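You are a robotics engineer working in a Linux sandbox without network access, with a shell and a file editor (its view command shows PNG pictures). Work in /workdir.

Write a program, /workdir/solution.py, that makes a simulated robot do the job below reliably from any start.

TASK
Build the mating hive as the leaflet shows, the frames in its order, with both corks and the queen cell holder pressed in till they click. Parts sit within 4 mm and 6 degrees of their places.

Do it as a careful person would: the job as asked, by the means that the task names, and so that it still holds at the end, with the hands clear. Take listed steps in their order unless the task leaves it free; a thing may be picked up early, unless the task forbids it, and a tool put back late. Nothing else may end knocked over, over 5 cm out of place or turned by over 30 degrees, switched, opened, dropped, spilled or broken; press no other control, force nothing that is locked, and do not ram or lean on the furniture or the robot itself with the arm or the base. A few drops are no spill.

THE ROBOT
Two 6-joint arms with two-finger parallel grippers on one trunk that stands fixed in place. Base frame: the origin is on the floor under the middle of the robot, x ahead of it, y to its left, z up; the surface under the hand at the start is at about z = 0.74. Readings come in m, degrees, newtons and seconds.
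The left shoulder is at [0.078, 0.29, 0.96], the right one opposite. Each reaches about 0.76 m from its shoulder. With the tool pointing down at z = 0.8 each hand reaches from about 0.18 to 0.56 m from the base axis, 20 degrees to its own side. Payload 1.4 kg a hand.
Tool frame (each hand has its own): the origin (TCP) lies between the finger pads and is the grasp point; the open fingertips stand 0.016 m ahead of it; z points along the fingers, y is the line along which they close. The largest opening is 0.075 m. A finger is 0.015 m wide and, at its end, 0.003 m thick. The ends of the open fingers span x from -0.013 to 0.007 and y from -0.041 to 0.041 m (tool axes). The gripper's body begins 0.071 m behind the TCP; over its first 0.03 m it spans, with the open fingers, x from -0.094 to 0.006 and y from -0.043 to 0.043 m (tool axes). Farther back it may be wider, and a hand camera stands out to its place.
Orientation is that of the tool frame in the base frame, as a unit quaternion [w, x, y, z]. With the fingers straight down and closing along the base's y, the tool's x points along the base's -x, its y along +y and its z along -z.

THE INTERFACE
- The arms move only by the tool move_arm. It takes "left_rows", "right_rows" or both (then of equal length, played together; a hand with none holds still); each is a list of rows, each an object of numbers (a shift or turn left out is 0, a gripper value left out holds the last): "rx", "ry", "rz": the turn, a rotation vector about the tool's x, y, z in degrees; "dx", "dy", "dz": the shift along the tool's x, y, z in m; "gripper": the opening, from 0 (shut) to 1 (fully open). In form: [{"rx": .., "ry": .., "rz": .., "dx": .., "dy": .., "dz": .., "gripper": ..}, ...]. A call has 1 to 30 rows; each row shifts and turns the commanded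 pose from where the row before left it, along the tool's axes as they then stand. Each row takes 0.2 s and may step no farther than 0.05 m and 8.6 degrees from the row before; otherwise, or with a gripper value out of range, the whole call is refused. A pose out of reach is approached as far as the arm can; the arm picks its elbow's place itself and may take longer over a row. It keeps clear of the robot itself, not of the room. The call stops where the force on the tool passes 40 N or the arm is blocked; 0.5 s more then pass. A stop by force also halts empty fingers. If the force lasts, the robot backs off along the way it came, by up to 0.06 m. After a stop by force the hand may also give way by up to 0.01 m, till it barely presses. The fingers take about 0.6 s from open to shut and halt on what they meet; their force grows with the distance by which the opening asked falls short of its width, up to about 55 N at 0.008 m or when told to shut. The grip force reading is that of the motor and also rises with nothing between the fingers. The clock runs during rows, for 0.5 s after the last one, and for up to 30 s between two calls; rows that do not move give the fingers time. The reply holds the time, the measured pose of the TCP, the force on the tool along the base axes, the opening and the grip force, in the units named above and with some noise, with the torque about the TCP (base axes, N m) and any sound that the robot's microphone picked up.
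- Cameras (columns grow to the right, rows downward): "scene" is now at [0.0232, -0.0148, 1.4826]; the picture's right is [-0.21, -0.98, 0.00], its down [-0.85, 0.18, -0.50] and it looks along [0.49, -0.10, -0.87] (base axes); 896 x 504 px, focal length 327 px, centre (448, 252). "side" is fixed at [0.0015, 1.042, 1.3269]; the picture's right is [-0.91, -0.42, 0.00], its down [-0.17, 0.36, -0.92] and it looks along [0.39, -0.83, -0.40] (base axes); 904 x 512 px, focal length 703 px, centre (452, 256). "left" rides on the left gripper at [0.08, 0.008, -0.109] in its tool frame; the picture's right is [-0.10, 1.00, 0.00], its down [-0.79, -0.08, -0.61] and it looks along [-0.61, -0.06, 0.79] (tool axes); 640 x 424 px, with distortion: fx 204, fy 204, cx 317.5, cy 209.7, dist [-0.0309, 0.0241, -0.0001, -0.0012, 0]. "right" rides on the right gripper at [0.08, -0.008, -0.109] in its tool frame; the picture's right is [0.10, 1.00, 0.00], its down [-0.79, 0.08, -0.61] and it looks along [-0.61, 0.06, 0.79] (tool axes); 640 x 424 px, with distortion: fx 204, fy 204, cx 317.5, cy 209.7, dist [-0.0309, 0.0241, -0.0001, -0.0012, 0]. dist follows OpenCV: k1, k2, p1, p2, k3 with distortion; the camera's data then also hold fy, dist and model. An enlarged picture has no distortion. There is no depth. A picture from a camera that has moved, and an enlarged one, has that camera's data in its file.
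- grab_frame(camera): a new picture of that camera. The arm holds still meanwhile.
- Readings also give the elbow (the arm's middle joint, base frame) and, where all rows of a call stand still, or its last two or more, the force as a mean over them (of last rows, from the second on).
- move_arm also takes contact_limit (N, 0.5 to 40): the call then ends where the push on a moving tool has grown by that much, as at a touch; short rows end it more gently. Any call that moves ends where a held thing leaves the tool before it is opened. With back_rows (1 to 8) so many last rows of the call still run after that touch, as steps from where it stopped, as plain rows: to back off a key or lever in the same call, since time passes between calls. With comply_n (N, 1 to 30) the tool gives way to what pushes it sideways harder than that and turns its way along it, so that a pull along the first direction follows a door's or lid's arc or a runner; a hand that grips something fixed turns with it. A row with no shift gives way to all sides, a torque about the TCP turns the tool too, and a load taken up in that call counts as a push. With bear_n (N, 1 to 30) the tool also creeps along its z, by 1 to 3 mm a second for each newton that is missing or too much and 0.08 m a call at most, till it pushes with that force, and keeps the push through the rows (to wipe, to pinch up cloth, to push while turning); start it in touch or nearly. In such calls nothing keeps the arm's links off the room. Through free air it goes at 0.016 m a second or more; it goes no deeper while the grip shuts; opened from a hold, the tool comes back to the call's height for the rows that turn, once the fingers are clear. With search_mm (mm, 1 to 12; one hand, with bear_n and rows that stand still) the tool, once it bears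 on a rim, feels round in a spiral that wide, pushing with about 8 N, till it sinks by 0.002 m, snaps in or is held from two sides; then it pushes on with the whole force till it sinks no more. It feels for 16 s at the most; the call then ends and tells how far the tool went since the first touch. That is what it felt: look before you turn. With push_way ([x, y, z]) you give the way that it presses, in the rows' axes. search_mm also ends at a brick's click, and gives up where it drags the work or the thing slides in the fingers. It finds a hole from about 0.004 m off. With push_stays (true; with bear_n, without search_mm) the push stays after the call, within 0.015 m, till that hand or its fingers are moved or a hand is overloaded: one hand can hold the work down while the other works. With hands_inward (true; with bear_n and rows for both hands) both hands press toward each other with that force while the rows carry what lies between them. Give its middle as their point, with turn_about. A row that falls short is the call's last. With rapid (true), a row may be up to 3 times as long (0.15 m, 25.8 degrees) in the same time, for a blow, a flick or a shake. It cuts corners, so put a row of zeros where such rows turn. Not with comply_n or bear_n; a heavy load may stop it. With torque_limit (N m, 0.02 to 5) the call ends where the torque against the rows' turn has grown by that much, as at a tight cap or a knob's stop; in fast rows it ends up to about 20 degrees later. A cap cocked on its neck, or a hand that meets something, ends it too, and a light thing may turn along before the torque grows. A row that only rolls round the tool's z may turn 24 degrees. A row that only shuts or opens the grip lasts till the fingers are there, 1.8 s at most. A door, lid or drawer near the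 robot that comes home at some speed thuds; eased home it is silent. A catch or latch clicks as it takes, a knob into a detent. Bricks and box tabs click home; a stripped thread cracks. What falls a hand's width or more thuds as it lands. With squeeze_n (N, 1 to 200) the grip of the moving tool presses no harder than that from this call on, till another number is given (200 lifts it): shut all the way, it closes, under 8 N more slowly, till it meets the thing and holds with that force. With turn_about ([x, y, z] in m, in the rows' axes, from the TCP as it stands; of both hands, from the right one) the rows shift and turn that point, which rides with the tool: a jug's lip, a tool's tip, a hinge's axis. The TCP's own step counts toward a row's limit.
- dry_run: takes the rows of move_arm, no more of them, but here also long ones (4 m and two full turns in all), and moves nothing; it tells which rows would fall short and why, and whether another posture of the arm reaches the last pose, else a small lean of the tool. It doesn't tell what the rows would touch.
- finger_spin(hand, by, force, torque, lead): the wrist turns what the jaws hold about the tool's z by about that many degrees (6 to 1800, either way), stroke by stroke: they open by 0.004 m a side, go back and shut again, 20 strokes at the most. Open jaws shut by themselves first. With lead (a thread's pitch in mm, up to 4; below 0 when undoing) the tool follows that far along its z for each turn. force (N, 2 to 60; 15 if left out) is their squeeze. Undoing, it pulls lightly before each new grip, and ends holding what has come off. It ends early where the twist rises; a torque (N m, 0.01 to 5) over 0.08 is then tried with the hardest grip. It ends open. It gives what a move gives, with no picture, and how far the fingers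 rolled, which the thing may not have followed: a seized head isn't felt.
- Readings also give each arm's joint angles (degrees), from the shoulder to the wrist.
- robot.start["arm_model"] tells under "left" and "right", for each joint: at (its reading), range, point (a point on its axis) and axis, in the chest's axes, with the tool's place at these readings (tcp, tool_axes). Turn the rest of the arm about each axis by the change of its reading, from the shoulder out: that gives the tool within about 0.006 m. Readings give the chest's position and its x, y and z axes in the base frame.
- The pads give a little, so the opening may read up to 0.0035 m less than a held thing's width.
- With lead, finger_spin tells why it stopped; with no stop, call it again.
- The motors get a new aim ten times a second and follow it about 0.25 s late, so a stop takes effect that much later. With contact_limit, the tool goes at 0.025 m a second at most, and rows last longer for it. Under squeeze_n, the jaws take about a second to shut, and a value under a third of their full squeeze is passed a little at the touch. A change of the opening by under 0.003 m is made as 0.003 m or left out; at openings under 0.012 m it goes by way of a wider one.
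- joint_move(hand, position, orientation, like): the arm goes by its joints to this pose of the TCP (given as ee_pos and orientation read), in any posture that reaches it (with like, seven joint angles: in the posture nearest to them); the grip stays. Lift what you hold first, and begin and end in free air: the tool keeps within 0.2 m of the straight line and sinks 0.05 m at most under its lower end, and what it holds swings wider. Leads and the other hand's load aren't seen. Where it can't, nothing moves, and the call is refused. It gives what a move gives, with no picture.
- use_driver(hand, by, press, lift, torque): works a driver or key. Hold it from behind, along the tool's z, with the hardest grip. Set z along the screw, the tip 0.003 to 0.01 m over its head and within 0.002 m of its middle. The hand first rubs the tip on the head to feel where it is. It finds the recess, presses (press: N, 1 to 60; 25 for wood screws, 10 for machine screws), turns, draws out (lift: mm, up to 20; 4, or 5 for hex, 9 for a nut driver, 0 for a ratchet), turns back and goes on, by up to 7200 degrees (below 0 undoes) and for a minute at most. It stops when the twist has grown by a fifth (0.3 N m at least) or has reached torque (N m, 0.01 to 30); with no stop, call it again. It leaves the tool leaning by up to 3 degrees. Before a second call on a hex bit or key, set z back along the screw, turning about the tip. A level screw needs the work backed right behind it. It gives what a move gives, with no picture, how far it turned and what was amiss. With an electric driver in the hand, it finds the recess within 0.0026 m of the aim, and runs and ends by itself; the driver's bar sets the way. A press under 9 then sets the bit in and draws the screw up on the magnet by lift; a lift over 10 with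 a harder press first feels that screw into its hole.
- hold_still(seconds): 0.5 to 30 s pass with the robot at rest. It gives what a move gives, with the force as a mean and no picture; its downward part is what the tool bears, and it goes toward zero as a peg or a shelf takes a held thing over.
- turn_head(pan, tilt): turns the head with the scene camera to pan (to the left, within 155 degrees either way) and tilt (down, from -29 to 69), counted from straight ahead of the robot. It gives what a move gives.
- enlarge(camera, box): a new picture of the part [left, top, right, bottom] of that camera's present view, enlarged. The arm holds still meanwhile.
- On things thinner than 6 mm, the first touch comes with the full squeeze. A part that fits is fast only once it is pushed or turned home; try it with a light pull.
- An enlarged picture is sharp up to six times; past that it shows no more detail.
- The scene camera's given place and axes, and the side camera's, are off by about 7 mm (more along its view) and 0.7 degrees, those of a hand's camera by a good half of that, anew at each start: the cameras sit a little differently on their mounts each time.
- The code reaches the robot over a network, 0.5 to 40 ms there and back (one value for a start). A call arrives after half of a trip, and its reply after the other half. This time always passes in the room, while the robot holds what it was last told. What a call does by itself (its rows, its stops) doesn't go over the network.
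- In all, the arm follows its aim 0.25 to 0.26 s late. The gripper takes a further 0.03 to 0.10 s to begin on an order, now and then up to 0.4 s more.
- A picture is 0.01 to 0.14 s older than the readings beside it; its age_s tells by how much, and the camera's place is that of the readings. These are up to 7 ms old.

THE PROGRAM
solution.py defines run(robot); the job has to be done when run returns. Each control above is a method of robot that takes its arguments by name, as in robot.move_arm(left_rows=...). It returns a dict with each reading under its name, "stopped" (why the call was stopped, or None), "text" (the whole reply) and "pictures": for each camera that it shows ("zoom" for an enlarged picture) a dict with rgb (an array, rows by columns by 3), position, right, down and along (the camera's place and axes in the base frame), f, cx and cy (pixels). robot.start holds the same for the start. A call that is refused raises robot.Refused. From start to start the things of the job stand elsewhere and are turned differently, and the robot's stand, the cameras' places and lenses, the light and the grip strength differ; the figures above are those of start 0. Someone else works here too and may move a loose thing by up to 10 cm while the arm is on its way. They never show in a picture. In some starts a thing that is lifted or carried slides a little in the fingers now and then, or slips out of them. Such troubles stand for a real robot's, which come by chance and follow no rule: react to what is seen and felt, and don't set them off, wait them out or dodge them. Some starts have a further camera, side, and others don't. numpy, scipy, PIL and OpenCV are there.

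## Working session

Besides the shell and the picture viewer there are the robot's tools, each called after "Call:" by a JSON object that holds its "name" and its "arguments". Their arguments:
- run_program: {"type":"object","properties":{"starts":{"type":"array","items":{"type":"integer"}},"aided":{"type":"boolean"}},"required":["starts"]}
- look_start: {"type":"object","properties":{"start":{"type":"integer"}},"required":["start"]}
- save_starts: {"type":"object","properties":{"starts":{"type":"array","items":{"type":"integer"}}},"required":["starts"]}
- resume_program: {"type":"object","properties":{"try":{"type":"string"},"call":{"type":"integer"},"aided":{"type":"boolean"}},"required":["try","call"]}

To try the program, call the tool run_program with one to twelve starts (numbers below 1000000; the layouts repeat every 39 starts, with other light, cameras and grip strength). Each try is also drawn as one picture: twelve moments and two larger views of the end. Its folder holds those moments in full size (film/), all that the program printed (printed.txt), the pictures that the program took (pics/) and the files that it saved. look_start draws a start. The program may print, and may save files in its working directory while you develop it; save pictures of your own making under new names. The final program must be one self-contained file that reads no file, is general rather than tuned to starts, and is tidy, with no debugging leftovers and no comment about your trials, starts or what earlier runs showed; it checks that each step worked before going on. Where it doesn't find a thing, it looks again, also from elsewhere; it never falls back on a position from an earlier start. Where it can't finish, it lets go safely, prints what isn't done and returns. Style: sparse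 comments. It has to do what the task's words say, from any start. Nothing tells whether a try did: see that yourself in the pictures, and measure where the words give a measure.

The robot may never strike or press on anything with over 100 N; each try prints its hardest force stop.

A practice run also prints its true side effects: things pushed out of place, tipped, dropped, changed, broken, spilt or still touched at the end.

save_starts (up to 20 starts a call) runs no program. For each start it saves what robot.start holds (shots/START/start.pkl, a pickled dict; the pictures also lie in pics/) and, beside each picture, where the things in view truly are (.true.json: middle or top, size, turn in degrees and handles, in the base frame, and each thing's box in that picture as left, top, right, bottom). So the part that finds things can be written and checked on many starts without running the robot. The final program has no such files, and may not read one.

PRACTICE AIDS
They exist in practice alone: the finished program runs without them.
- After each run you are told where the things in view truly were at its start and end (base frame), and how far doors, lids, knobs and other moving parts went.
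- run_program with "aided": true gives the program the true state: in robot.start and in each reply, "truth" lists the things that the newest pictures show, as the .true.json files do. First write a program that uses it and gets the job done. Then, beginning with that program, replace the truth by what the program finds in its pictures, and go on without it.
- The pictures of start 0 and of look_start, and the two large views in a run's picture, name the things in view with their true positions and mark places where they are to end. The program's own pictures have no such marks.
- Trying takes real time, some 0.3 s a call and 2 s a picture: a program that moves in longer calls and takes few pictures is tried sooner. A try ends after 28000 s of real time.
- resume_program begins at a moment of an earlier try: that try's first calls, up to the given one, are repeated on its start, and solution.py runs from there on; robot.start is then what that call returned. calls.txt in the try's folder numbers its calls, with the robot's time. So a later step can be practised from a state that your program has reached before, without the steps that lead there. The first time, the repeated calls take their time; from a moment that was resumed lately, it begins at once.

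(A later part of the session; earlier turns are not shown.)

```bash
cd /workdir && cat src/k_build.py
```

```text
# ---------------------------------------------------------------- getting at things

class Fetcher(Handler):
    def planner(self, part, place, step=None):
        room = self.world.room([part], step) if step else self.room([part])
        return Planner(self.arms, room, part.name, landings(part.name, place), way_in(part.name), self.world.top())

    def outlook(self, spots, weight):
        """The arm and pose from which the hand's camera sees the most of some weighted spots, and those that it sees."""
        room, options = self.room(), []
        for arm in self.arms:
            aims = spots[RNG.choice(len(spots), 600, p=weight / weight.sum())]
            Ts = np.array([tool_pose(aim, RNG.normal(0, 0.35, 3) - Z, RNG.normal(0, 1, 3)) @ at(-50, 0, -RNG.uniform(90, 230)) for aim in aims])
            q, spare = arm.solve(Ts)
            Ts, q = Ts[spare > 8], q[spare > 8]
            for T in Ts[room.clear(arm, q, arm.width, 3)][:80]:
                eye = eyes_of(T[None])[0]
                x, y, z = ((spots - eye) @ T[:3, :3]).T
                seen = (-0.5 * z < x) & (x < 0.2 * z) & (np.abs(y) < 0.6 * z) & (z < 0.42) & (eye[2] - spots[:, 2] > 0.7 * z)
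                seen[seen] = room.shows(eye, spots[seen])
                options.append((weight @ seen, arm, T, seen))
        if not any(o[0] for o in options):
            raise Snag('no place to look from')
        return max(options, key=lambda o: o[0])[1:]

    def scan(self, names):
        """Looks from close by for parts that are missing or doubtful."""
        world = self.world
        doubtful = [t for t in world.known() if t.name in names and not t.sure and t.base is None]
        world.things = [t for t in world.things if t not in doubtful]
        spots, weight = world.nooks(np.array(self.robot.start['pictures']['scene']['position']))
        for thing in doubtful:
            weight += 50 * np.exp(-np.sum((spots - thing.centre)[:, :2] ** 2, 1) / 0.03 ** 2)
        for _ in range(10):
            if not set(names) & set(world.missing()):
                return
            arm, T, seen = self.outlook(spots, weight)
            self.park(arm.other)
            self.reach(arm, T)
            self.look(arm, np.vstack([spots[seen], spots[seen] + 0.03 * Z, arm.T[:3, 3]]))
            world.search(arm.view, arm.body(), fallen=True, least=0.65)
            weight[seen] *= 0.02

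    def fetch(self, part, plan):
        """Takes a part in whatever way it can be had and sets it down where there is room."""
        arm = plan.chain
        self.park(arm.other)
        if not self.sight(arm, part, plan.hold):
            return
        G = self.close_on(arm, part, plan.hold)
        self.tried[part.name] += 1
        square = any(abs(arm.width / MM + 0.8 - width) < 1.5 for _, _, width, _, _ in SPOTS[part.name])
        if arm.width < 1.5 * MM or not square and self.tried[part.name] % 3:
            raise Snag('the fingers have no sound hold of the %s' % part.name)
        arm.load, arm.G, arm.hold = part, G, Holds(G, arm.width, max(plan.hold.opening, arm.width + 0.01), 0)
        arm.source, arm.clicked, part.sure = (None, part.T), False, False
        arm.glide(shifted(arm.T, 0.03 * Z))
        self.reach(arm, shifted(plan.S, 0.03 * Z) @ G)
        self.look(arm, carry(arm.T, [(0.06, 0.12, 0.06), (0.06, -0.12, 0.06), (0, 0, 0)]))
        self.lower(arm, shifted(plan.S, 0.002 * Z))
        self.scan([part.name])

    def shove(self, thing, hardship, gain):
        """Drags or pushes a thing over the table, if that makes it less hard to deal with."""
        plan = Slider(self.arms, self.world, thing).best(hardship, gain)
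        if not np.isfinite(plan.cost):
            return False
        arm, hold, first = plan.chain, plan.hold, thing.T
        self.park(arm.other)
        if not self.sight(arm, thing, hold):
            return True
        if plan.kind == 'drag':
            self.close_on(arm, thing, hold)
            end = shifted(plan.end, 3 * MM * Z)
            arm.glide(shifted(arm.T, 3 * MM * Z))
            arm.glide(end, 0.005)
            arm.glide(shifted(end, ((end - arm.T)[:3, 3] * (0.8, 0.8, 0)).clip(-0.01, 0.01)), 0.004)
            arm.glide(shifted(arm.T, -2 * MM * Z))
            arm.grip(hold.width + 2 * MM, hold.opening)
        else:
            back = -0.01 * unit((plan.end - first @ hold.A)[:3, 3])
            self.reach(arm, shifted(thing.T @ hold.A, back + 0.02 * Z))
            self.see_part(arm, thing, 0.3)
            arm.glide(shifted(thing.T @ hold.A, back))
            arm.glide(thing.T @ inv(first) @ plan.end, 0.004)
            arm.glide(shifted(arm.T, back + 0.01 * Z))
        self.world.move(thing, plan.S)
        arm.back_off()
        self.world.review(self.overview())
        return True

    def free(self, part, place, step=None):
        """Does something to make a part easier to take. Tells whether there was anything to do."""
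        planner = self.planner(part, place)
        if part.name in SMALL:
            plan = planner.aside(planner.picks(part.T, [0.03 * Z], rough_grips(part.name)), part.T, self.planner(part, place, step))
            if np.isfinite(plan.cost):
                self.fetch(part, plan)
                return True
        hardship = functools.partial(planner.hardship, holds=planner.ends() if part.name == 'roof' else None)
        return part.base is None and (self.shove(part, hardship, 1) or step is None and self.make_room(part, place))

    def shift(self, thing, hardship, gain):
        """Moves a thing so that it is less hard to deal with, but never far from where it stood."""
        def bounded(S):
            return hardship(S) + [1000 * (shift > 0.046 or angle > 20) for shift, angle in (gap(T, thing.stood) for T in S)]

        return self.shove(thing, bounded, gain)

    def shift_to(self, thing, site):
        ends = 0.14 * np.outer(BOTH, Y if thing.name == 'rack' else X)
        return self.shift(thing, lambda S: np.linalg.norm(placed(S, ends) - carry(site, ends), axis=(1, 2)) / MM, 12)

    def make_room(self, part, place):
        """Moves a thing a little that stands too close to a part."""
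        world, options = self.world, []
        for thing in world.known([part]):
            if thing.name in HANDLES and np.linalg.norm(carry(thing.T, outline(thing.name)) - part.centre, axis=1).min() < 0.1:
                now = thing.T
                sites = np.array([shifted(thing.stood @ turn(Z, yaw), 0.041 * turn(Z, way)[:3, 0]) for way in range(0, 360, 30) for yaw in (-16, -8, 0, 8, 16)])
                risk = Slider(self.arms, world, thing).risk(sites) + [gap(site, now)[1] / 10 for site in sites]
                for k in np.flatnonzero(risk < risk.min() + 9):
                    world.move(thing, sites[k])
                    ease = sum(np.exp(-h.cost / 3).sum() for h in self.planner(part, place).picks(part.T, [], rough_grips(part.name)).values())
                    options += [(risk[k] / 3 - np.log(ease), thing, sites[k])] if ease else []
                world.move(thing, now)
        return any(self.shift_to(thing, site) for _, thing, site in sorted(options, key=lambda o: o[0])[:4])

    def easy(self, part, place):
        planner = self.planner(part, place, part.name)
        picks = planner.picks(part.T, way_out(part))
        return sum(np.sum(h.cost < 4) for h in picks.values()) > 3 and np.isfinite(planner.plan(picks).cost)

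    def sort_out(self, up_to=1.0):
        """Moves the small parts that won't be easy to take when their turn comes. Returns those that stay hard."""
        stuck = []
        for name, local in {name: local for name, local in STEPS if name in SMALL}.items():
            place = self.world.place(local)
            for _ in range(4):
                hard = [t for t in self.world.known() if t.name == name and t.centre[0] < up_to and not self.easy(t, place)]
                self.tried['sort', name] += bool(hard)
                if self.tried['sort', name] > 7 or not any(self.free(part, place, name) for part in hard):
                    stuck += hard
                    break
        return stuck

    def prepare(self):
        """Sees to it that the parts and their places can be got at, before the walls stand in the way."""
        world, x = self.world, self.world['hive'].stood[0, 3]
        self.scan(list(DEPTH))
        if x > 0.552 or any(t.centre[0] > x for t in self.sort_out()):
            world.site = shifted(world['hive'].stood, -0.042 * X)
            self.sort_out(x)
            for _ in range(4):
                if not self.shift_to(world['hive'], world.site):
                    break
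            world.site = None
            self.sort_out()


# ---------------------------------------------------------------- the work

class Builder(Fetcher):
    def begin(self):
        world = self.world
        for arm in self.arms:
            arm.glide(shifted(arm.T, Z * max(0, 1.0 - arm.T[2, 3])))
        for pan, tilt in ((-8, 57), (-16, 53), (2, 53)):
            view = self.overview(pan, tilt)
            world.survey(view)
            if all(world[name] for name in ('hive', 'stand', 'rack', 'roof', 'crown board')):
                break
        if not world['hive']:
            raise Snag('the hive is not to be seen')
        world.search(view)
        for arm in self.arms:
            self.calibrate(arm)

    def advance(self, part, parent, local):
        """Brings a part to its place, or some way towards it."""
        planner, seen = self.planner(part, parent.T @ local), parent.T
        arm = next((a for a in self.arms if a.load is part), None)
        there = part.base is self.world['hive'] and np.linalg.norm((part.T - parent.T @ local)[:2, 3]) < 4 * MM
        if there and part.name in PRESSED and part.T[2, 2] > 0.98:
            return self.press(part, parent.T @ local)
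        plan = planner.plan(planner.picks(part.T, way_out(part)) if arm is None else {arm: arm.hold[None]})
        if arm is None and part.name not in SMALL and plan.cost > 14:
            plan = cheapest([plan, planner.plan(planner.picks(part.T, way_out(part), rough_grips(part.name)))])
        if not np.isfinite(plan.cost):
            if arm is not None:
                return self.put_aside(arm)
            if any(planner.ends().values()):
                done = self.free(part, parent.T @ local)
            else:
                done = self.shift(self.world['hive'], lambda S: planner.hardship(S @ inv(self.world['hive'].T) @ parent.T @ local), 1)
            if not done:
                raise Snag('no way to get at the %s' % part.name)
            return
        if arm is None:
            arm = plan.chain
            self.park(arm.other)
            if not self.sight(arm, part, plan.hold):
                return
            part.home = there and any(np.abs(part.off(T)).max() < 2.5 for T in alike(part.name, parent.T @ local))
            if part.home:
                return
            self.pick(arm, part, plan.hold)
        while plan.kind == 'hand over':
            self.hand_over(arm, plan)
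            arm, plan = plan.taker, plan.then
        if plan.kind == 'place':
            end = inv(seen) @ plan.S
            self.insert(arm, parent, end, min(alike(part.name, local), key=lambda T: gap(T, end)[1]))
        else:
            self.set_down(arm, plan.S)

    def put_aside(self, arm):
        part = arm.load
        planner = self.planner(part, part.T)
        poses = [group[0].T for group in rests(part.name, True)]
        for T in poses + [part.T] if part.sure else [part.T] + poses:
            plan = planner.aside({arm: arm.hold[None]}, T, planner)
            if np.isfinite(plan.cost):
                self.reach(arm, shifted(plan.S, 0.03 * Z) @ arm.G)
                return self.lower(arm, plan.S)
        raise Snag('no room to put the %s down' % part.name)

    def withdraw(self, arm):
        """Draws a hand, with what it holds, out from between the things."""
        part = arm.load
        if part is not None and (arm.lost or arm.width < arm.hold.width - 5 * MM):
            arm.load, part.sure, (part.base, part.T) = None, False, arm.source
        elif part is not None and part.name in PRESSED and arm.clicked:
            (part.base, part.T), part.home = arm.source, True
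            return self.let_go(arm)
        if arm.load is None and np.abs(arm.q - PARKED).max() > 5:
            arm.grip(max(arm.width, arm.opening))
            arm.back_off()
        elif arm.load is not None:
            lifts = [shifted(arm.T, Z * h * MM) for h in range(0, 140, 10)]
            q, spare = arm.solve(lifts)
            done = self.room().clear(arm, q, arm.width, 1, arm.carried()) | (np.r_[spare[1:], -9] < 0)
            if done.argmax():
                arm.glide(lifts[done.argmax()], 0.005)

    def recover(self):
        """Clears the hands away and takes stock."""
        for arm in sorted(self.arms, key=lambda a: a.load is not None):
            self.withdraw(arm)
            self.park(arm)
        holder = next((a for a in self.arms if a.load), None)
        if holder and not holder.load.sure:
            self.put_aside(holder)
        elif holder:
            if self.see_load(holder, None, self.world['hive']):
                return
            self.go(holder, PARKED)
        self.world.review(self.overview())

    def persist(self, action, *args):
        reason = None
        for _ in range(8):
            try:
                if reason:
                    self.recover()
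                return action(*args)
            except (Snag, self.robot.Refused) as snag:
                reason = snag
        raise Snag(reason)

    def step(self, name, local):
        world, hive = self.world, self.world['hive']
        parent, spot = world[PARENT.get(name, 'hive')], carry(hive.T @ local, 0 * Z)
        if parent is not hive:
            local = inv(dict(STEPS)[parent.name]) @ local
            if parent.name == 'crown board' and parent.T[:3, 0] @ hive.T[:3, 0] < 0:
                local = turn(Z, 180) @ local
        for _ in range(12):
            if not any(a.load for a in self.arms) and not any(t.name == name and not t.home and (t.sure or t.base) for t in world.known()):
                self.scan([name])
            parts = [a.load for a in self.arms if a.load] or [t for t in world.known() if t.name == name and not t.home]
            if not parts:
                raise Snag('the %s is not to be seen' % name)
            part = min(parts, key=lambda t: np.linalg.norm(t.centre - spot) + (t.base is not hive and not t.sure))
            self.advance(part, parent, local)
            if part.home:
                return
        raise Snag('the %s does not come within reach' % name)

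    def finish(self):
        """Lets go of what is still held and takes the hands away."""
        for arm in sorted(self.arms, key=lambda a: a.load is not None):
            with contextlib.suppress(Snag, self.robot.Refused):
                if arm.load is not None:
                    self.withdraw(arm)
                if arm.load is not None:
                    self.put_aside(arm)
                self.park(arm)

    def build(self):
        left = list(STEPS)
        try:
            self.begin()
            with contextlib.suppress(Snag):
                self.persist(self.prepare)
            while left:
                self.persist(self.step, *left[0])
                left.pop(0)
        except (Snag, self.robot.Refused) as snag:
            print('Stopped: %s. Not in place: %s.' % (snag, ', '.join(name for name, _ in left)))
        self.finish()


def run(robot):
    Builder(robot).build()
```

```bash
cd /workdir && cat src/f_world.py src/g_hand.py
```

```text
# ---------------------------------------------------------------- the job and the things on the table

FRAME_ORDER = ['feeder', 'honey frame', 'dark frame', 'dark frame', 'dark frame', 'honey frame', 'wax frame', 'dummy']
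BAR_PAINT = {'feeder': 'green', 'honey frame': 'yellow', 'dark frame': 'red', 'wax frame': 'white', 'dummy': 'blue'}
ENTRANCE, VENT, CROWN = at(125, 0, 24) @ turn(Z, 90), at(-125, 0, 24) @ turn(Z, -90), at(0, 0, 116)

# The leaflet's steps: each part and its place in the hive, whose x points to the landing board.
STEPS = ([('side wall', at(0, 57, 24)), ('side wall', at(0, -57, 24)), ('vent wall', VENT), ('entrance wall', ENTRANCE),
          ('vent slide', VENT @ at(0, -7.2, 0)), ('entrance slide', ENTRANCE @ at(0, -7.2, 0))]
         + [(name, at(28 * k - 98, 0, 36) @ turn(Z, 90)) for k, name in enumerate(FRAME_ORDER)]
         + [('crown board', CROWN), ('cork', CROWN @ at(-84, 0, 0.2)), ('cork', CROWN @ at(84, 0, 0.2)),
            ('holder', CROWN @ at(0, 0, 6)), ('roof', at(0, 0, 118))])

# How far above its place a part is clear of what guides it (mm), and the turns that leave it the same.
DEPTH = {'side wall': 104, 'vent wall': 104, 'entrance wall': 104, 'vent slide': 36, 'entrance slide': 36, 'crown board': 12,
         'cork': 6, 'holder': 23, 'roof': 25, **dict.fromkeys(BAR_PAINT, 80)}
GATE = {'holder': 6, 'roof': 10, **dict.fromkeys(BAR_PAINT, 12)}
PRESSED, ROUND = ('cork', 'holder'), ('cork', 'holder', 'crown board')
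PARENT = {'vent slide': 'vent wall', 'entrance slide': 'entrance wall', 'cork': 'crown board', 'holder': 'crown board'}
TURNS = {'side wall': 2, 'crown board': 2, 'roof': 2, 'cork': 12, 'holder': 12, **dict.fromkeys(BAR_PAINT, 2)}


def alike(name, T):
    n = TURNS.get(name, 1)
    return [T @ turn(Z, 360 * k / n) for k in range(n)]


def landings(name, T):
    """The poses in which a part may be let go at its place. The roof may be set on one eave first, where the arm is too short."""
    tilts = [at(0, 68 * s, 10) @ turn(X, -s * a) @ at(0, -68 * s, -10) for a in (3, 6, 9) for s in BOTH if name == 'roof']
    return [S @ tilt for S in alike(name, T) for tilt in [np.eye(4)] + tilts]


def way_in(name):
    return [Z * (DEPTH[name] + 8) * s * MM for s in ((0.5, 1) if DEPTH[name] > 30 else (1,))]


def way_out(thing):
    lift = 84 if thing.base and thing.base.name == 'rack' else 30
    return way_in(thing.name) if thing.base and thing.base.name == 'hive' else [Z * lift * MM]


def slack(thing):
    """The ways in which a thing may be off from where it is thought to be."""
    if thing.base is not None:
        play = {'stand': ((2.5, 0.6, 0.1), (1.2, 0.1, 0.4)), 'rack': ((1.5, 2, 0.2), (1.5, 0.1, 1))}
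        return leeway(*play.get(thing.base.name, ((0.6, 0.6, 0.2 if thing.home else 2), (0.4, 0.4, 0.3))), thing.T)
    if thing.name not in DEPTH:
        return leeway((2.5, 2.5, 0.2), (0.03, 0.03, 0.7))
    level = thing.T[2, 2] > 0.999 and thing.sure
    return leeway((3, 3, 0.3), (0.2, 0.2, 1.5)) if level else leeway((3, 3, 1.5), (4, 4, 4))


RACK_SLOTS = [at(0, 36 * k - 126, 12) for k in range(8)]
STAND_SLOTS = [('side wall', at(0, 50, 8)), ('side wall', at(0, 98, 8)), ('entrance wall', at(62, 0, 8)), ('vent wall', at(-62, 0, 8))]
ANY_FRAME = frame_shape('any', [block(102, 15, (68, 80), 'any'), block(88, 14, (0, 68), 'comb')])
TOP_BAR = {name: frame_shape(paint, [block(102, 20 if name == 'feeder' else 15, (68, 80), paint)]) for name, paint in BAR_PAINT.items()}
WALL = Shape([block((0, 1000), (-300, 0), (1690, 1700), 'black')])
PLATFORM = Shape([block((-150, 164), 910, (800, 857), 'grey')])

FLAT = [Y, -Y]
SLIDE_RESTS = [(0, 1, .4), (0, 1, -.1), -Y, X, -X, (.8, .6, .2), (-.8, .6, .2)]
RESTS = {'entrance slide': SLIDE_RESTS, 'vent slide': SLIDE_RESTS, 'holder': [(1, 0, .2)], 'cork': [Z, X]}


def rests(name, fallen=False):
    """The ways in which a thing may lie on the table."""
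    ups = RESTS.get(name, [Z])
    if fallen and ('wall' in name or name in BAR_PAINT):
        ups = [Z] + FLAT
    if fallen and name == 'holder':
        ups = ups + [-Z]
    return [[Thing(name, SHAPES[name], lying(SHAPES[name], up))] for up in ups]


def filled(name, content):
    return [[Thing(name, SHAPES[name], np.eye(4))] + [Thing(n, SHAPES.get(n, ANY_FRAME), T) for n, T in content]]


def upright(T, z=None):
    return pose((T[0, 3], T[1, 3], T[2, 3] if z is None else z), turn(Z, yaw_of(T)))


def grounded(view, T):
    """The pose moved along the line of sight till it stands on the table."""
    eye = view.T[:3, 3]
    return pose(eye + (T[:3, 3] - eye) * (TABLE_Z - eye[2]) / (T[2, 3] - eye[2]), upright(T))


class World:
    """What is known of the things on the table."""

    def __init__(self):
        self.things, self.site, self.platform = [], None, Thing('platform', PLATFORM, np.eye(4))
        self.level, self.table = np.eye(4), np.zeros((0, 2))

    def __getitem__(self, name):
        return next((t for t in self.things if t.name == name), None)

    def known(self, but=()):
        return [t for t in self.things if t.T is not None and t not in but]

    def place(self, local):
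        """Where a place in the hive will be once the hive stands at its site."""
        return (self['hive'].T if self.site is None else self.site) @ local

    def room(self, but=(), step=None):
        """The room as it is, or as it will be when the step with that part's name begins."""
        things = self.known(but)
        if step is not None:
            done = list(itertools.takewhile(lambda s: s[0] != step, STEPS))
            done.append(('hive', np.eye(4)))
            things = [t for t in things if t.name not in dict(done)] + [Thing(n, SHAPES[n], self.place(T)) for n, T in done]
        edge = min([-0.7] + [t.corners[:, 1].min() for t in self.known()]) - 0.02
        return Room(things + [Thing('wall', WALL, pose(Y * edge))], self.platform.T)

    def top(self):
        """The sides of the part of the table that has been seen, bare or with things on it."""
        self.table = np.vstack([self.table] + [t.corners[:, :2] for t in self.known() if t.centre[2] < 0.82 and t.sure])
        hull = ConvexHull(self.table)
        self.table = self.table[hull.vertices]
        return hull.equations

    def family(self, thing):
        base = thing.base or thing
        return [base] + [t for t in self.known() if t.base is base]

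    def add(self, things):
        for t in things[1:]:
            t.base = things[0]
        things[0].stood = things[0].T
        self.things += things

    def survey(self, view):
        """Finds the big things in a picture of the whole table and levels the camera by them."""
        colours = Colours(view, [self.platform])
        facing = lambda x: np.sin(x[:, 2]) < -0.85
        for groups, allowed, least in ((rests('roof'), anywhere, 0.6), (rests('crown board'), anywhere, 0.6), (rests('hive'), anywhere, 0.6),
                                       (filled('stand', STAND_SLOTS), anywhere, 0.65), (rests('leaflet'), facing, 0.3),
                                       (filled('rack', [('', T) for T in RACK_SLOTS]), anywhere, 0.5)):
            if self[groups[0][0].name] is None:
                merit, things = find(colours, groups, self.known() + [self.platform], allowed, good=least + 0.4)
                if merit > least:
                    self.add(self.read_rack(colours, things[0]) if things[0].name == 'rack' else things)
            colours.cover(self.known())
        bases = [t for t in self.known() if t.base is None]
        for base in bases:
            self.move(base, grounded(view, base.T))
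        for wide, slack in ((True, 3), (False, 3), (False, 2)):
            unknowns = [Unknown([view], view.T[:3, 3], leeway((0, 0, 7), (0.5, 0.5, 0)))]
            unknowns += [Unknown(self.family(b), b.centre, leeway((slack, slack, 0), (0, 0, 0.5))) for b in bases]
            fit([view], [t for t in self.known() if t.name != 'leaflet'], [self.platform], unknowns, 120, wide)
        for base in bases:
            base.stood = base.T
        self.level = inv(view.told) @ view.T
        fit([view], [self.platform], self.known(), [Unknown([self.platform], PLATFORM.high * (1, 0, 1), leeway((6.5, 0, 0), (0, 0, 0.7)))])
        if abs(self.platform.T[0, 3]) > 0.014:
            self.platform.T = np.eye(4)
        grid = np.stack(np.meshgrid(np.arange(0.16, 0.8, 0.005), np.arange(-0.76, 0.5, 0.005), [TABLE_Z]), -1)[:, :, 0]
        wood = ndimage.median_filter((colours.like(0) * colours.open).ravel()[colours.index(grid)], 5) > 0.25
        ours = np.all(grid[..., :2] @ self.top()[:, :2].T + self.top()[:, 2] < 0, -1)
        table = ndimage.binary_propagation(ours, mask=ours | ndimage.binary_opening(wood | ours, np.ones((7, 7))))
        self.table = np.vstack([self.table, grid[ndimage.binary_erosion(table, np.ones((3, 3)), 4), :2]])

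    def review(self, view):
        """Checks the known things against a new picture of the whole table, and finds again what has moved."""
        def fits(kin, ways):
            before = [t.T for t in kin]
            shares = fit([view], kin, self.known(kin) + [self.platform], [Unknown(kin, kin[0].centre, ways)], 200, tries=2)
            good = merit_of(shares) > 0.55 or sum(n for _, n in shares.values()) < 20 and kin[0].sure
            if not good or gap(before[0], kin[0].T)[0] < 3 * MM:
                for t, T in zip(kin, before):
                    t.T = T
            return good

        things = [t for t in self.known() if t.name != 'leaflet']
        fit([view], things, [self.platform], [Unknown([view], view.T[:3, 3], leeway(2, 0.15))], 120)
        for base in [t for t in things if t.base is None]:
            kin = self.family(base)
            if not fits(kin, leeway((4, 4, 0), (0, 0, 2))):
                if base.name in DEPTH:
                    self.things.remove(base)
                else:
                    self.trace(view, base, [self.platform])
        for part in [t for t in self.known() if t.base is not None and not t.sure]:
            part.sure = fits([part], leeway((2, 1, 1), (1, 1, 1), part.T))
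            if not part.sure:
                self.things.remove(part)
        self.search(view, fallen=True)

    def trace(self, view, base, hiders):
        """Looks for a thing, with all that it holds, near where it was."""
        kin = self.family(base)
        origin, hiders = inv(upright(base.T, TABLE_Z)), self.known(kin) + hiders
        merit, found = find(Colours(view, hiders), [[Thing(t.name, t.shape, origin @ t.T) for t in kin]], hiders, around(base.centre, 0.15))
        if merit > 0.6:
            self.move(base, grounded(view, found[0].T))
            base.stood = base.T if gap(base.T, base.stood)[0] > 0.052 else base.stood
        return merit > 0.6

    def move(self, base, T):
        M = T @ np.linalg.inv(base.T)
        for t in self.family(base):
            t.T = M @ t.T

    @staticmethod
    def read_rack(colours, rack):
        """Tells the frames in the rack by the paint of their top bars, and which slots are empty."""
        like = np.zeros((len(RACK_SLOTS), len(FRAME_ORDER)))
        for k, slot in enumerate(RACK_SLOTS):
            bar = colours.index(carry(rack.T @ slot, [(x * MM, 0, 0.08) for x in range(-48, 49, 2)]))
            like[k] = [np.percentile(colours.like(PAINTS.index(BAR_PAINT[name])).ravel()[bar], 70) for name in FRAME_ORDER]
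        things = [rack]
        for k, n in zip(*linear_sum_assignment(-np.log(like + 0.003))):
            frame = Thing(FRAME_ORDER[n], SHAPES[FRAME_ORDER[n]], rack.T @ RACK_SLOTS[k])
            bar = Thing('bar', TOP_BAR[frame.name], frame.T)
            if merit_of(fit([colours.view], [bar], [rack], [Unknown([bar], bar.centre, leeway((1.5, 1.5, 0), (0, 0, 1)))], 200)) > 0.25:
                things.append(frame)
        return things

    def missing(self):
        names = [name for name, _ in STEPS] + ['tray']
        for t in self.known():
            if t.name in names:
                names.remove(t.name)
        return names

    def search(self, view, hiders=(), fallen=False, least=0.5):
        """Looks in a picture for the loose parts that aren't known yet, and takes the plainest first."""
        hiders = [self.platform] + list(hiders)
        colours = Colours(view, self.known() + hiders)
        found = {}
        while self.missing():
            for name in self.missing():
                if name not in found:
                    lean = 10 if 'slide' in name else 0.5 if name == 'tray' else 4 if name in PRESSED or fallen else 0.5
                    found[name] = find(colours, rests(name, fallen), self.known() + hiders, anywhere, lean)
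            merit, things = found.pop(max(self.missing(), key=lambda n: found[n][0]))
            if merit < least:
                break
            thing = things[0]
            thing.sure, thing.T = merit > 0.72, Room(self.known()).settled(thing, view.T[:3, 3])
            self.add(things)
            colours.cover(things)
            found = {n: f for n, f in found.items() if f[1] is None
                     or np.linalg.norm(f[1][0].centre - thing.centre) > thing.shape.radius + f[1][0].shape.radius}

    def nooks(self, eye):
        """Spots on the table where a part may lie, those that can't be seen from eye first."""
        spots = np.array(list(itertools.product(np.arange(0.15, 0.76, 0.016), np.arange(-0.8, 0.5, 0.016), [TABLE_Z + 0.008])))
        top, room = self.top(), self.room()
        spots = spots[np.all(spots[:, :2] @ top[:, :2].T + top[:, 2] < 0.06, 1) & room.over(spots[:, None], 1)]
        return spots, np.where(room.shows(eye, spots + 0.006 * unit(eye - spots.mean(0)) * (-1, -1, 0)), 0.02, 1)


# ---------------------------------------------------------------- the gripper and the room that it moves in

def blade(rings, s):
    """A finger, from rings of (z, x of its back, thickness)."""
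    return Shape([Solid([(x, s * (y + 0.25), z) for z, back, thick in pair for x in (back, 6) for y in (0, thick)], 'black')
                  for pair in zip(rings, rings[1:])])


FINGER_FACE = {s: blade(((15.6, -5.7, 2.45), (0, -19.6, 5.3), (-11.5, -26.1, 7.4), (-30, -38.7, 15.2), (-50, -60, 23.5)), s) for s in BOTH}
FINGER = {s: blade(((16, -6, 2.6), (-11.5, -33, 7.6), (-28, -51, 15), (-48, -93, 24), (-71, -95, 28)), s) for s in BOTH}
PALM = Shape([block((-95, 7), 90, (-101, -68), 'black'), peg(-44, 0, ((60, -166), (60, -101)), 'black')])
LENS = Shape([block((-15, 60), 24, (-136, -118), 'black'), block((60, 96), 44, (-142, -104), 'black')])


def gripper(T, width, fingers=FINGER):
    return [Thing('finger', fingers[s], T @ pose(Y * s * width / 2)) for s in BOTH] + [Thing('palm', PALM, T)]


def dots(shape, least, growth):
    """Points on a shape's surface, the farther from the origin the sparser, and their spacing."""
    rng = np.random.default_rng(0)
    pts = [shape.corners, shape.pts]
    for s in shape.hard:
        inner = np.sum(s.corners[rng.integers(len(s.corners), size=(3000, 3))] * rng.dirichlet(np.ones(3), 3000)[..., None], 1)
        pts.append(inner[s.depth(inner) > -1e-4])
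    pts = np.vstack(pts)
    pace = least * MM + growth * np.linalg.norm(pts, axis=1)
    free, keep = np.ones(len(pts), bool), []
    while free.any():
        keep.append(free.argmax())
        free &= np.linalg.norm(pts - pts[keep[-1]], axis=1) > pace[keep[-1]]
    return pts[keep], pace[keep]


class Hull:
    """Points on the gripper, which follow its opening."""

    def __init__(self, least, growth):
        finger, rest = dots(FINGER[1], least, growth), dots(Shape(PALM.hard + LENS.hard), least, growth)
        self.pts = np.vstack([finger[0], finger[0] * (1, -1, 1), rest[0]])
        self.size = np.concatenate([finger[1], finger[1], rest[1]])
        self.side = np.repeat([0.5, -0.5, 0], [len(finger[0]), len(finger[0]), len(rest[0])])

    def at(self, T, width):
        T = np.asarray(T)
        local = self.pts + (np.broadcast_to(width, len(T))[:, None] * self.side)[..., None] * Y
        return local @ T[:, :3, :3].transpose(0, 2, 1) + T[:, None, :3, 3]


FINE, COARSE = Hull(4, 0.14), Hull(7, 0.26)


def placed(Ts, pts):
    return pts @ Ts[:, :3, :3].transpose(0, 2, 1) + Ts[:, None, :3, 3]


def eyes_of(Ts):
    return placed(Ts, np.array([[0.08, 0, -0.109]]))[:, 0]


def limbs(p):
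    """Middles of balls of 5 cm radius round the arm's links, from the foot to the wrist."""
    steps = [(1, 2, s) for s in np.linspace(0, 1, 6)] + [(2, 3, s) for s in np.linspace(0.2, 1, 5)] + [(3, 4, 0.9)]
    return np.stack([p[:, 0] - 0.05 * Z] + [p[:, a] * (1 - s) + p[:, b] * s for a, b, s in steps], 1)


def balls(chain, q, width, load=np.zeros((0, 3))):
    """The whole arm and its load as balls: middles (n by k by 3) and radii."""
    T, points = chain.forward(q)
    return np.hstack([limbs(points), COARSE.at(T, width), placed(T, load)]), np.r_[np.full(13, 0.05), 0.45 * COARSE.size, np.full(len(load), 0.004)]


def apart(a, ra, b, rb):
    """The least gap between two sets of balls, for each of n cases."""
    a, b = a.astype(np.float32), b.astype(np.float32)
    square = np.sum(a * a, -1)[..., None] + np.sum(b * b, -1)[..., None, :] - 2 * a @ np.swapaxes(b, -1, -2)
    return (np.sqrt(np.maximum(square, 0)) - np.add.outer(ra, rb).astype(np.float32)).min((-1, -2))


MAST = np.array([(-0.01, 0, z) for z in np.arange(0.85, 1.5, 0.05)]), np.full(13, 0.05)


class Room:
    """The robot's platform, and the height of what stands on the table, also grown by some margins, in a grid of millimetres."""

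    LOW, CELLS = np.array([0.1, -0.95]), np.array([850, 1550])
    MARGINS = (1, 4, 10, 22, 46)
    GRADES = ((0, 1), (1, 2), (2, 2), (3, 3))

    def __init__(self, things, platform=at(-500)):
        self.platform = platform
        height = np.full(self.CELLS, 0, np.uint16)
        for thing in things:
            for solid in thing.shape.hard:
                corners = carry(thing.T, solid.corners)
                (a, b), (c, d) = self.cell(corners.min(0)), self.cell(corners.max(0)) + 1
                n = solid.planes[:, :3] @ thing.T[:3, :3].T
                x, y = (np.arange(a, c) * MM + self.LOW[0])[:, None], np.arange(b, d) * MM + self.LOW[1]
                top, bottom = np.full((c - a, d - b), corners[:, 2].max()), np.full((c - a, d - b), -1.0)
                for (nx, ny, nz), e in zip(n, solid.planes[:, 3] - n @ thing.T[:3, 3]):
                    z = -(nx * x + ny * y + e) / (nz if abs(nz) > 1e-6 else 1e-6)
                    top, bottom = (np.minimum(top, z), bottom) if nz > -1e-6 else (top, np.maximum(bottom, z))
                height[a:c, b:d] = np.maximum(height[a:c, b:d], np.where(top >= bottom, (top - TABLE_Z).clip(0) * 1e4, 0))
        self.height = height
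        self.maps = np.array([cv2.dilate(height, np.ones((2 * round(0.85 * r) + 1,) * 2)) + 10 * r for r in self.MARGINS])

    def cell(self, p):
        return ((p[..., :2] - self.LOW) / MM + 0.5).astype(np.int32).clip(0, self.CELLS - 1)

    def ahead(self, pts):
        """How far points are in front of the platform."""
        front = self.platform[:3, 0]
        return pts @ front - (self.platform[:3, 3] @ front + PLATFORM.high[0])

    def over(self, pts, margin):
        """Whether all points of each set are clear, by the margin with that index."""
        c, z = self.cell(pts), pts[..., 2]
        beside = np.maximum(self.ahead(pts), np.maximum(z - PLATFORM.high[2], PLATFORM.low[2] - z)) > np.take(self.MARGINS, margin) * MM
        return np.all(beside & ((z - TABLE_Z) * 1e4 > self.maps[margin, c[..., 0], c[..., 1]]), -1)

    def bare(self, pts):
        c = self.cell(pts)
        return np.all((self.maps[2, c[..., 0], c[..., 1]] == 10 * self.MARGINS[2]) & (self.ahead(pts) > 0.03), -1)

    def shows(self, eyes, spots):
        """Whether the lines of sight from eyes to spots are free."""
        way = eyes - spots
        way = way * np.minimum(1, 0.16 / way[..., 2:].clip(MM))
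        return self.over((spots + 3 * MM * Z)[..., None, :] + way[..., None, :] * np.linspace(0.07, 1, 24)[:, None], 0)

    def settled(self, thing, eye):
        """The thing's lowest pose along the line of sight that is free of the table and of low things."""
        shifts = np.outer(np.arange(-15, 16) * MM, unit(eye - thing.centre))
        pts = carry(thing.T, thing.shape.pts) + shifts[:, None]
        ground = np.min([self.height[tuple(self.cell(pts + d).T)].T for d in 2 * MM * np.array([X, -X, Y, -Y])], 0) * 1e-4
        free = np.all(pts[..., 2] > TABLE_Z - 0.4 * MM + np.where(ground < 0.035, ground, 0), 1)
        return shifted(thing.T, shifts[free.argmax()]) if free.any() else thing.T

    def clear(self, chain, q, width, grade, load=None):
        """Whether the arm, and points that it carries, are clear of the things and the robot at joint angles q."""
        width, grade = np.broadcast_to(width, len(q)), np.broadcast_to(grade, len(q))
        if len(q) > 500:
            return np.concatenate([self.clear(chain, *[a[k:k + 500] for a in (q, width, grade)], load) for k in range(0, len(q), 500)])
        T, points = chain.forward(q)
        arm, grades = limbs(points), np.array(self.GRADES)[grade]
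        good = self.over(FINE.at(T, width), grades[:, (FINE.pts[:, 2] < -0.008).astype(int)]) & self.over(arm[:, 5:], 4)
        if load is not None:
            good &= self.over(placed(T, load), grades[:, :1])
        i = np.flatnonzero(good)
        hull = COARSE.at(T[i], width[i])
        if load is not None:
            hull = np.hstack([hull, placed(T[i], load)])
        size = np.full(hull.shape[1], 0.012)
        good[i] = ((apart(hull, size, arm[i, :8], np.full(8, 0.05)) > 0) & (apart(hull, size, *MAST) > 0.01)
                   & (apart(arm[i, 4:], np.full(9, 0.05), *MAST) > 0))
        return good
```

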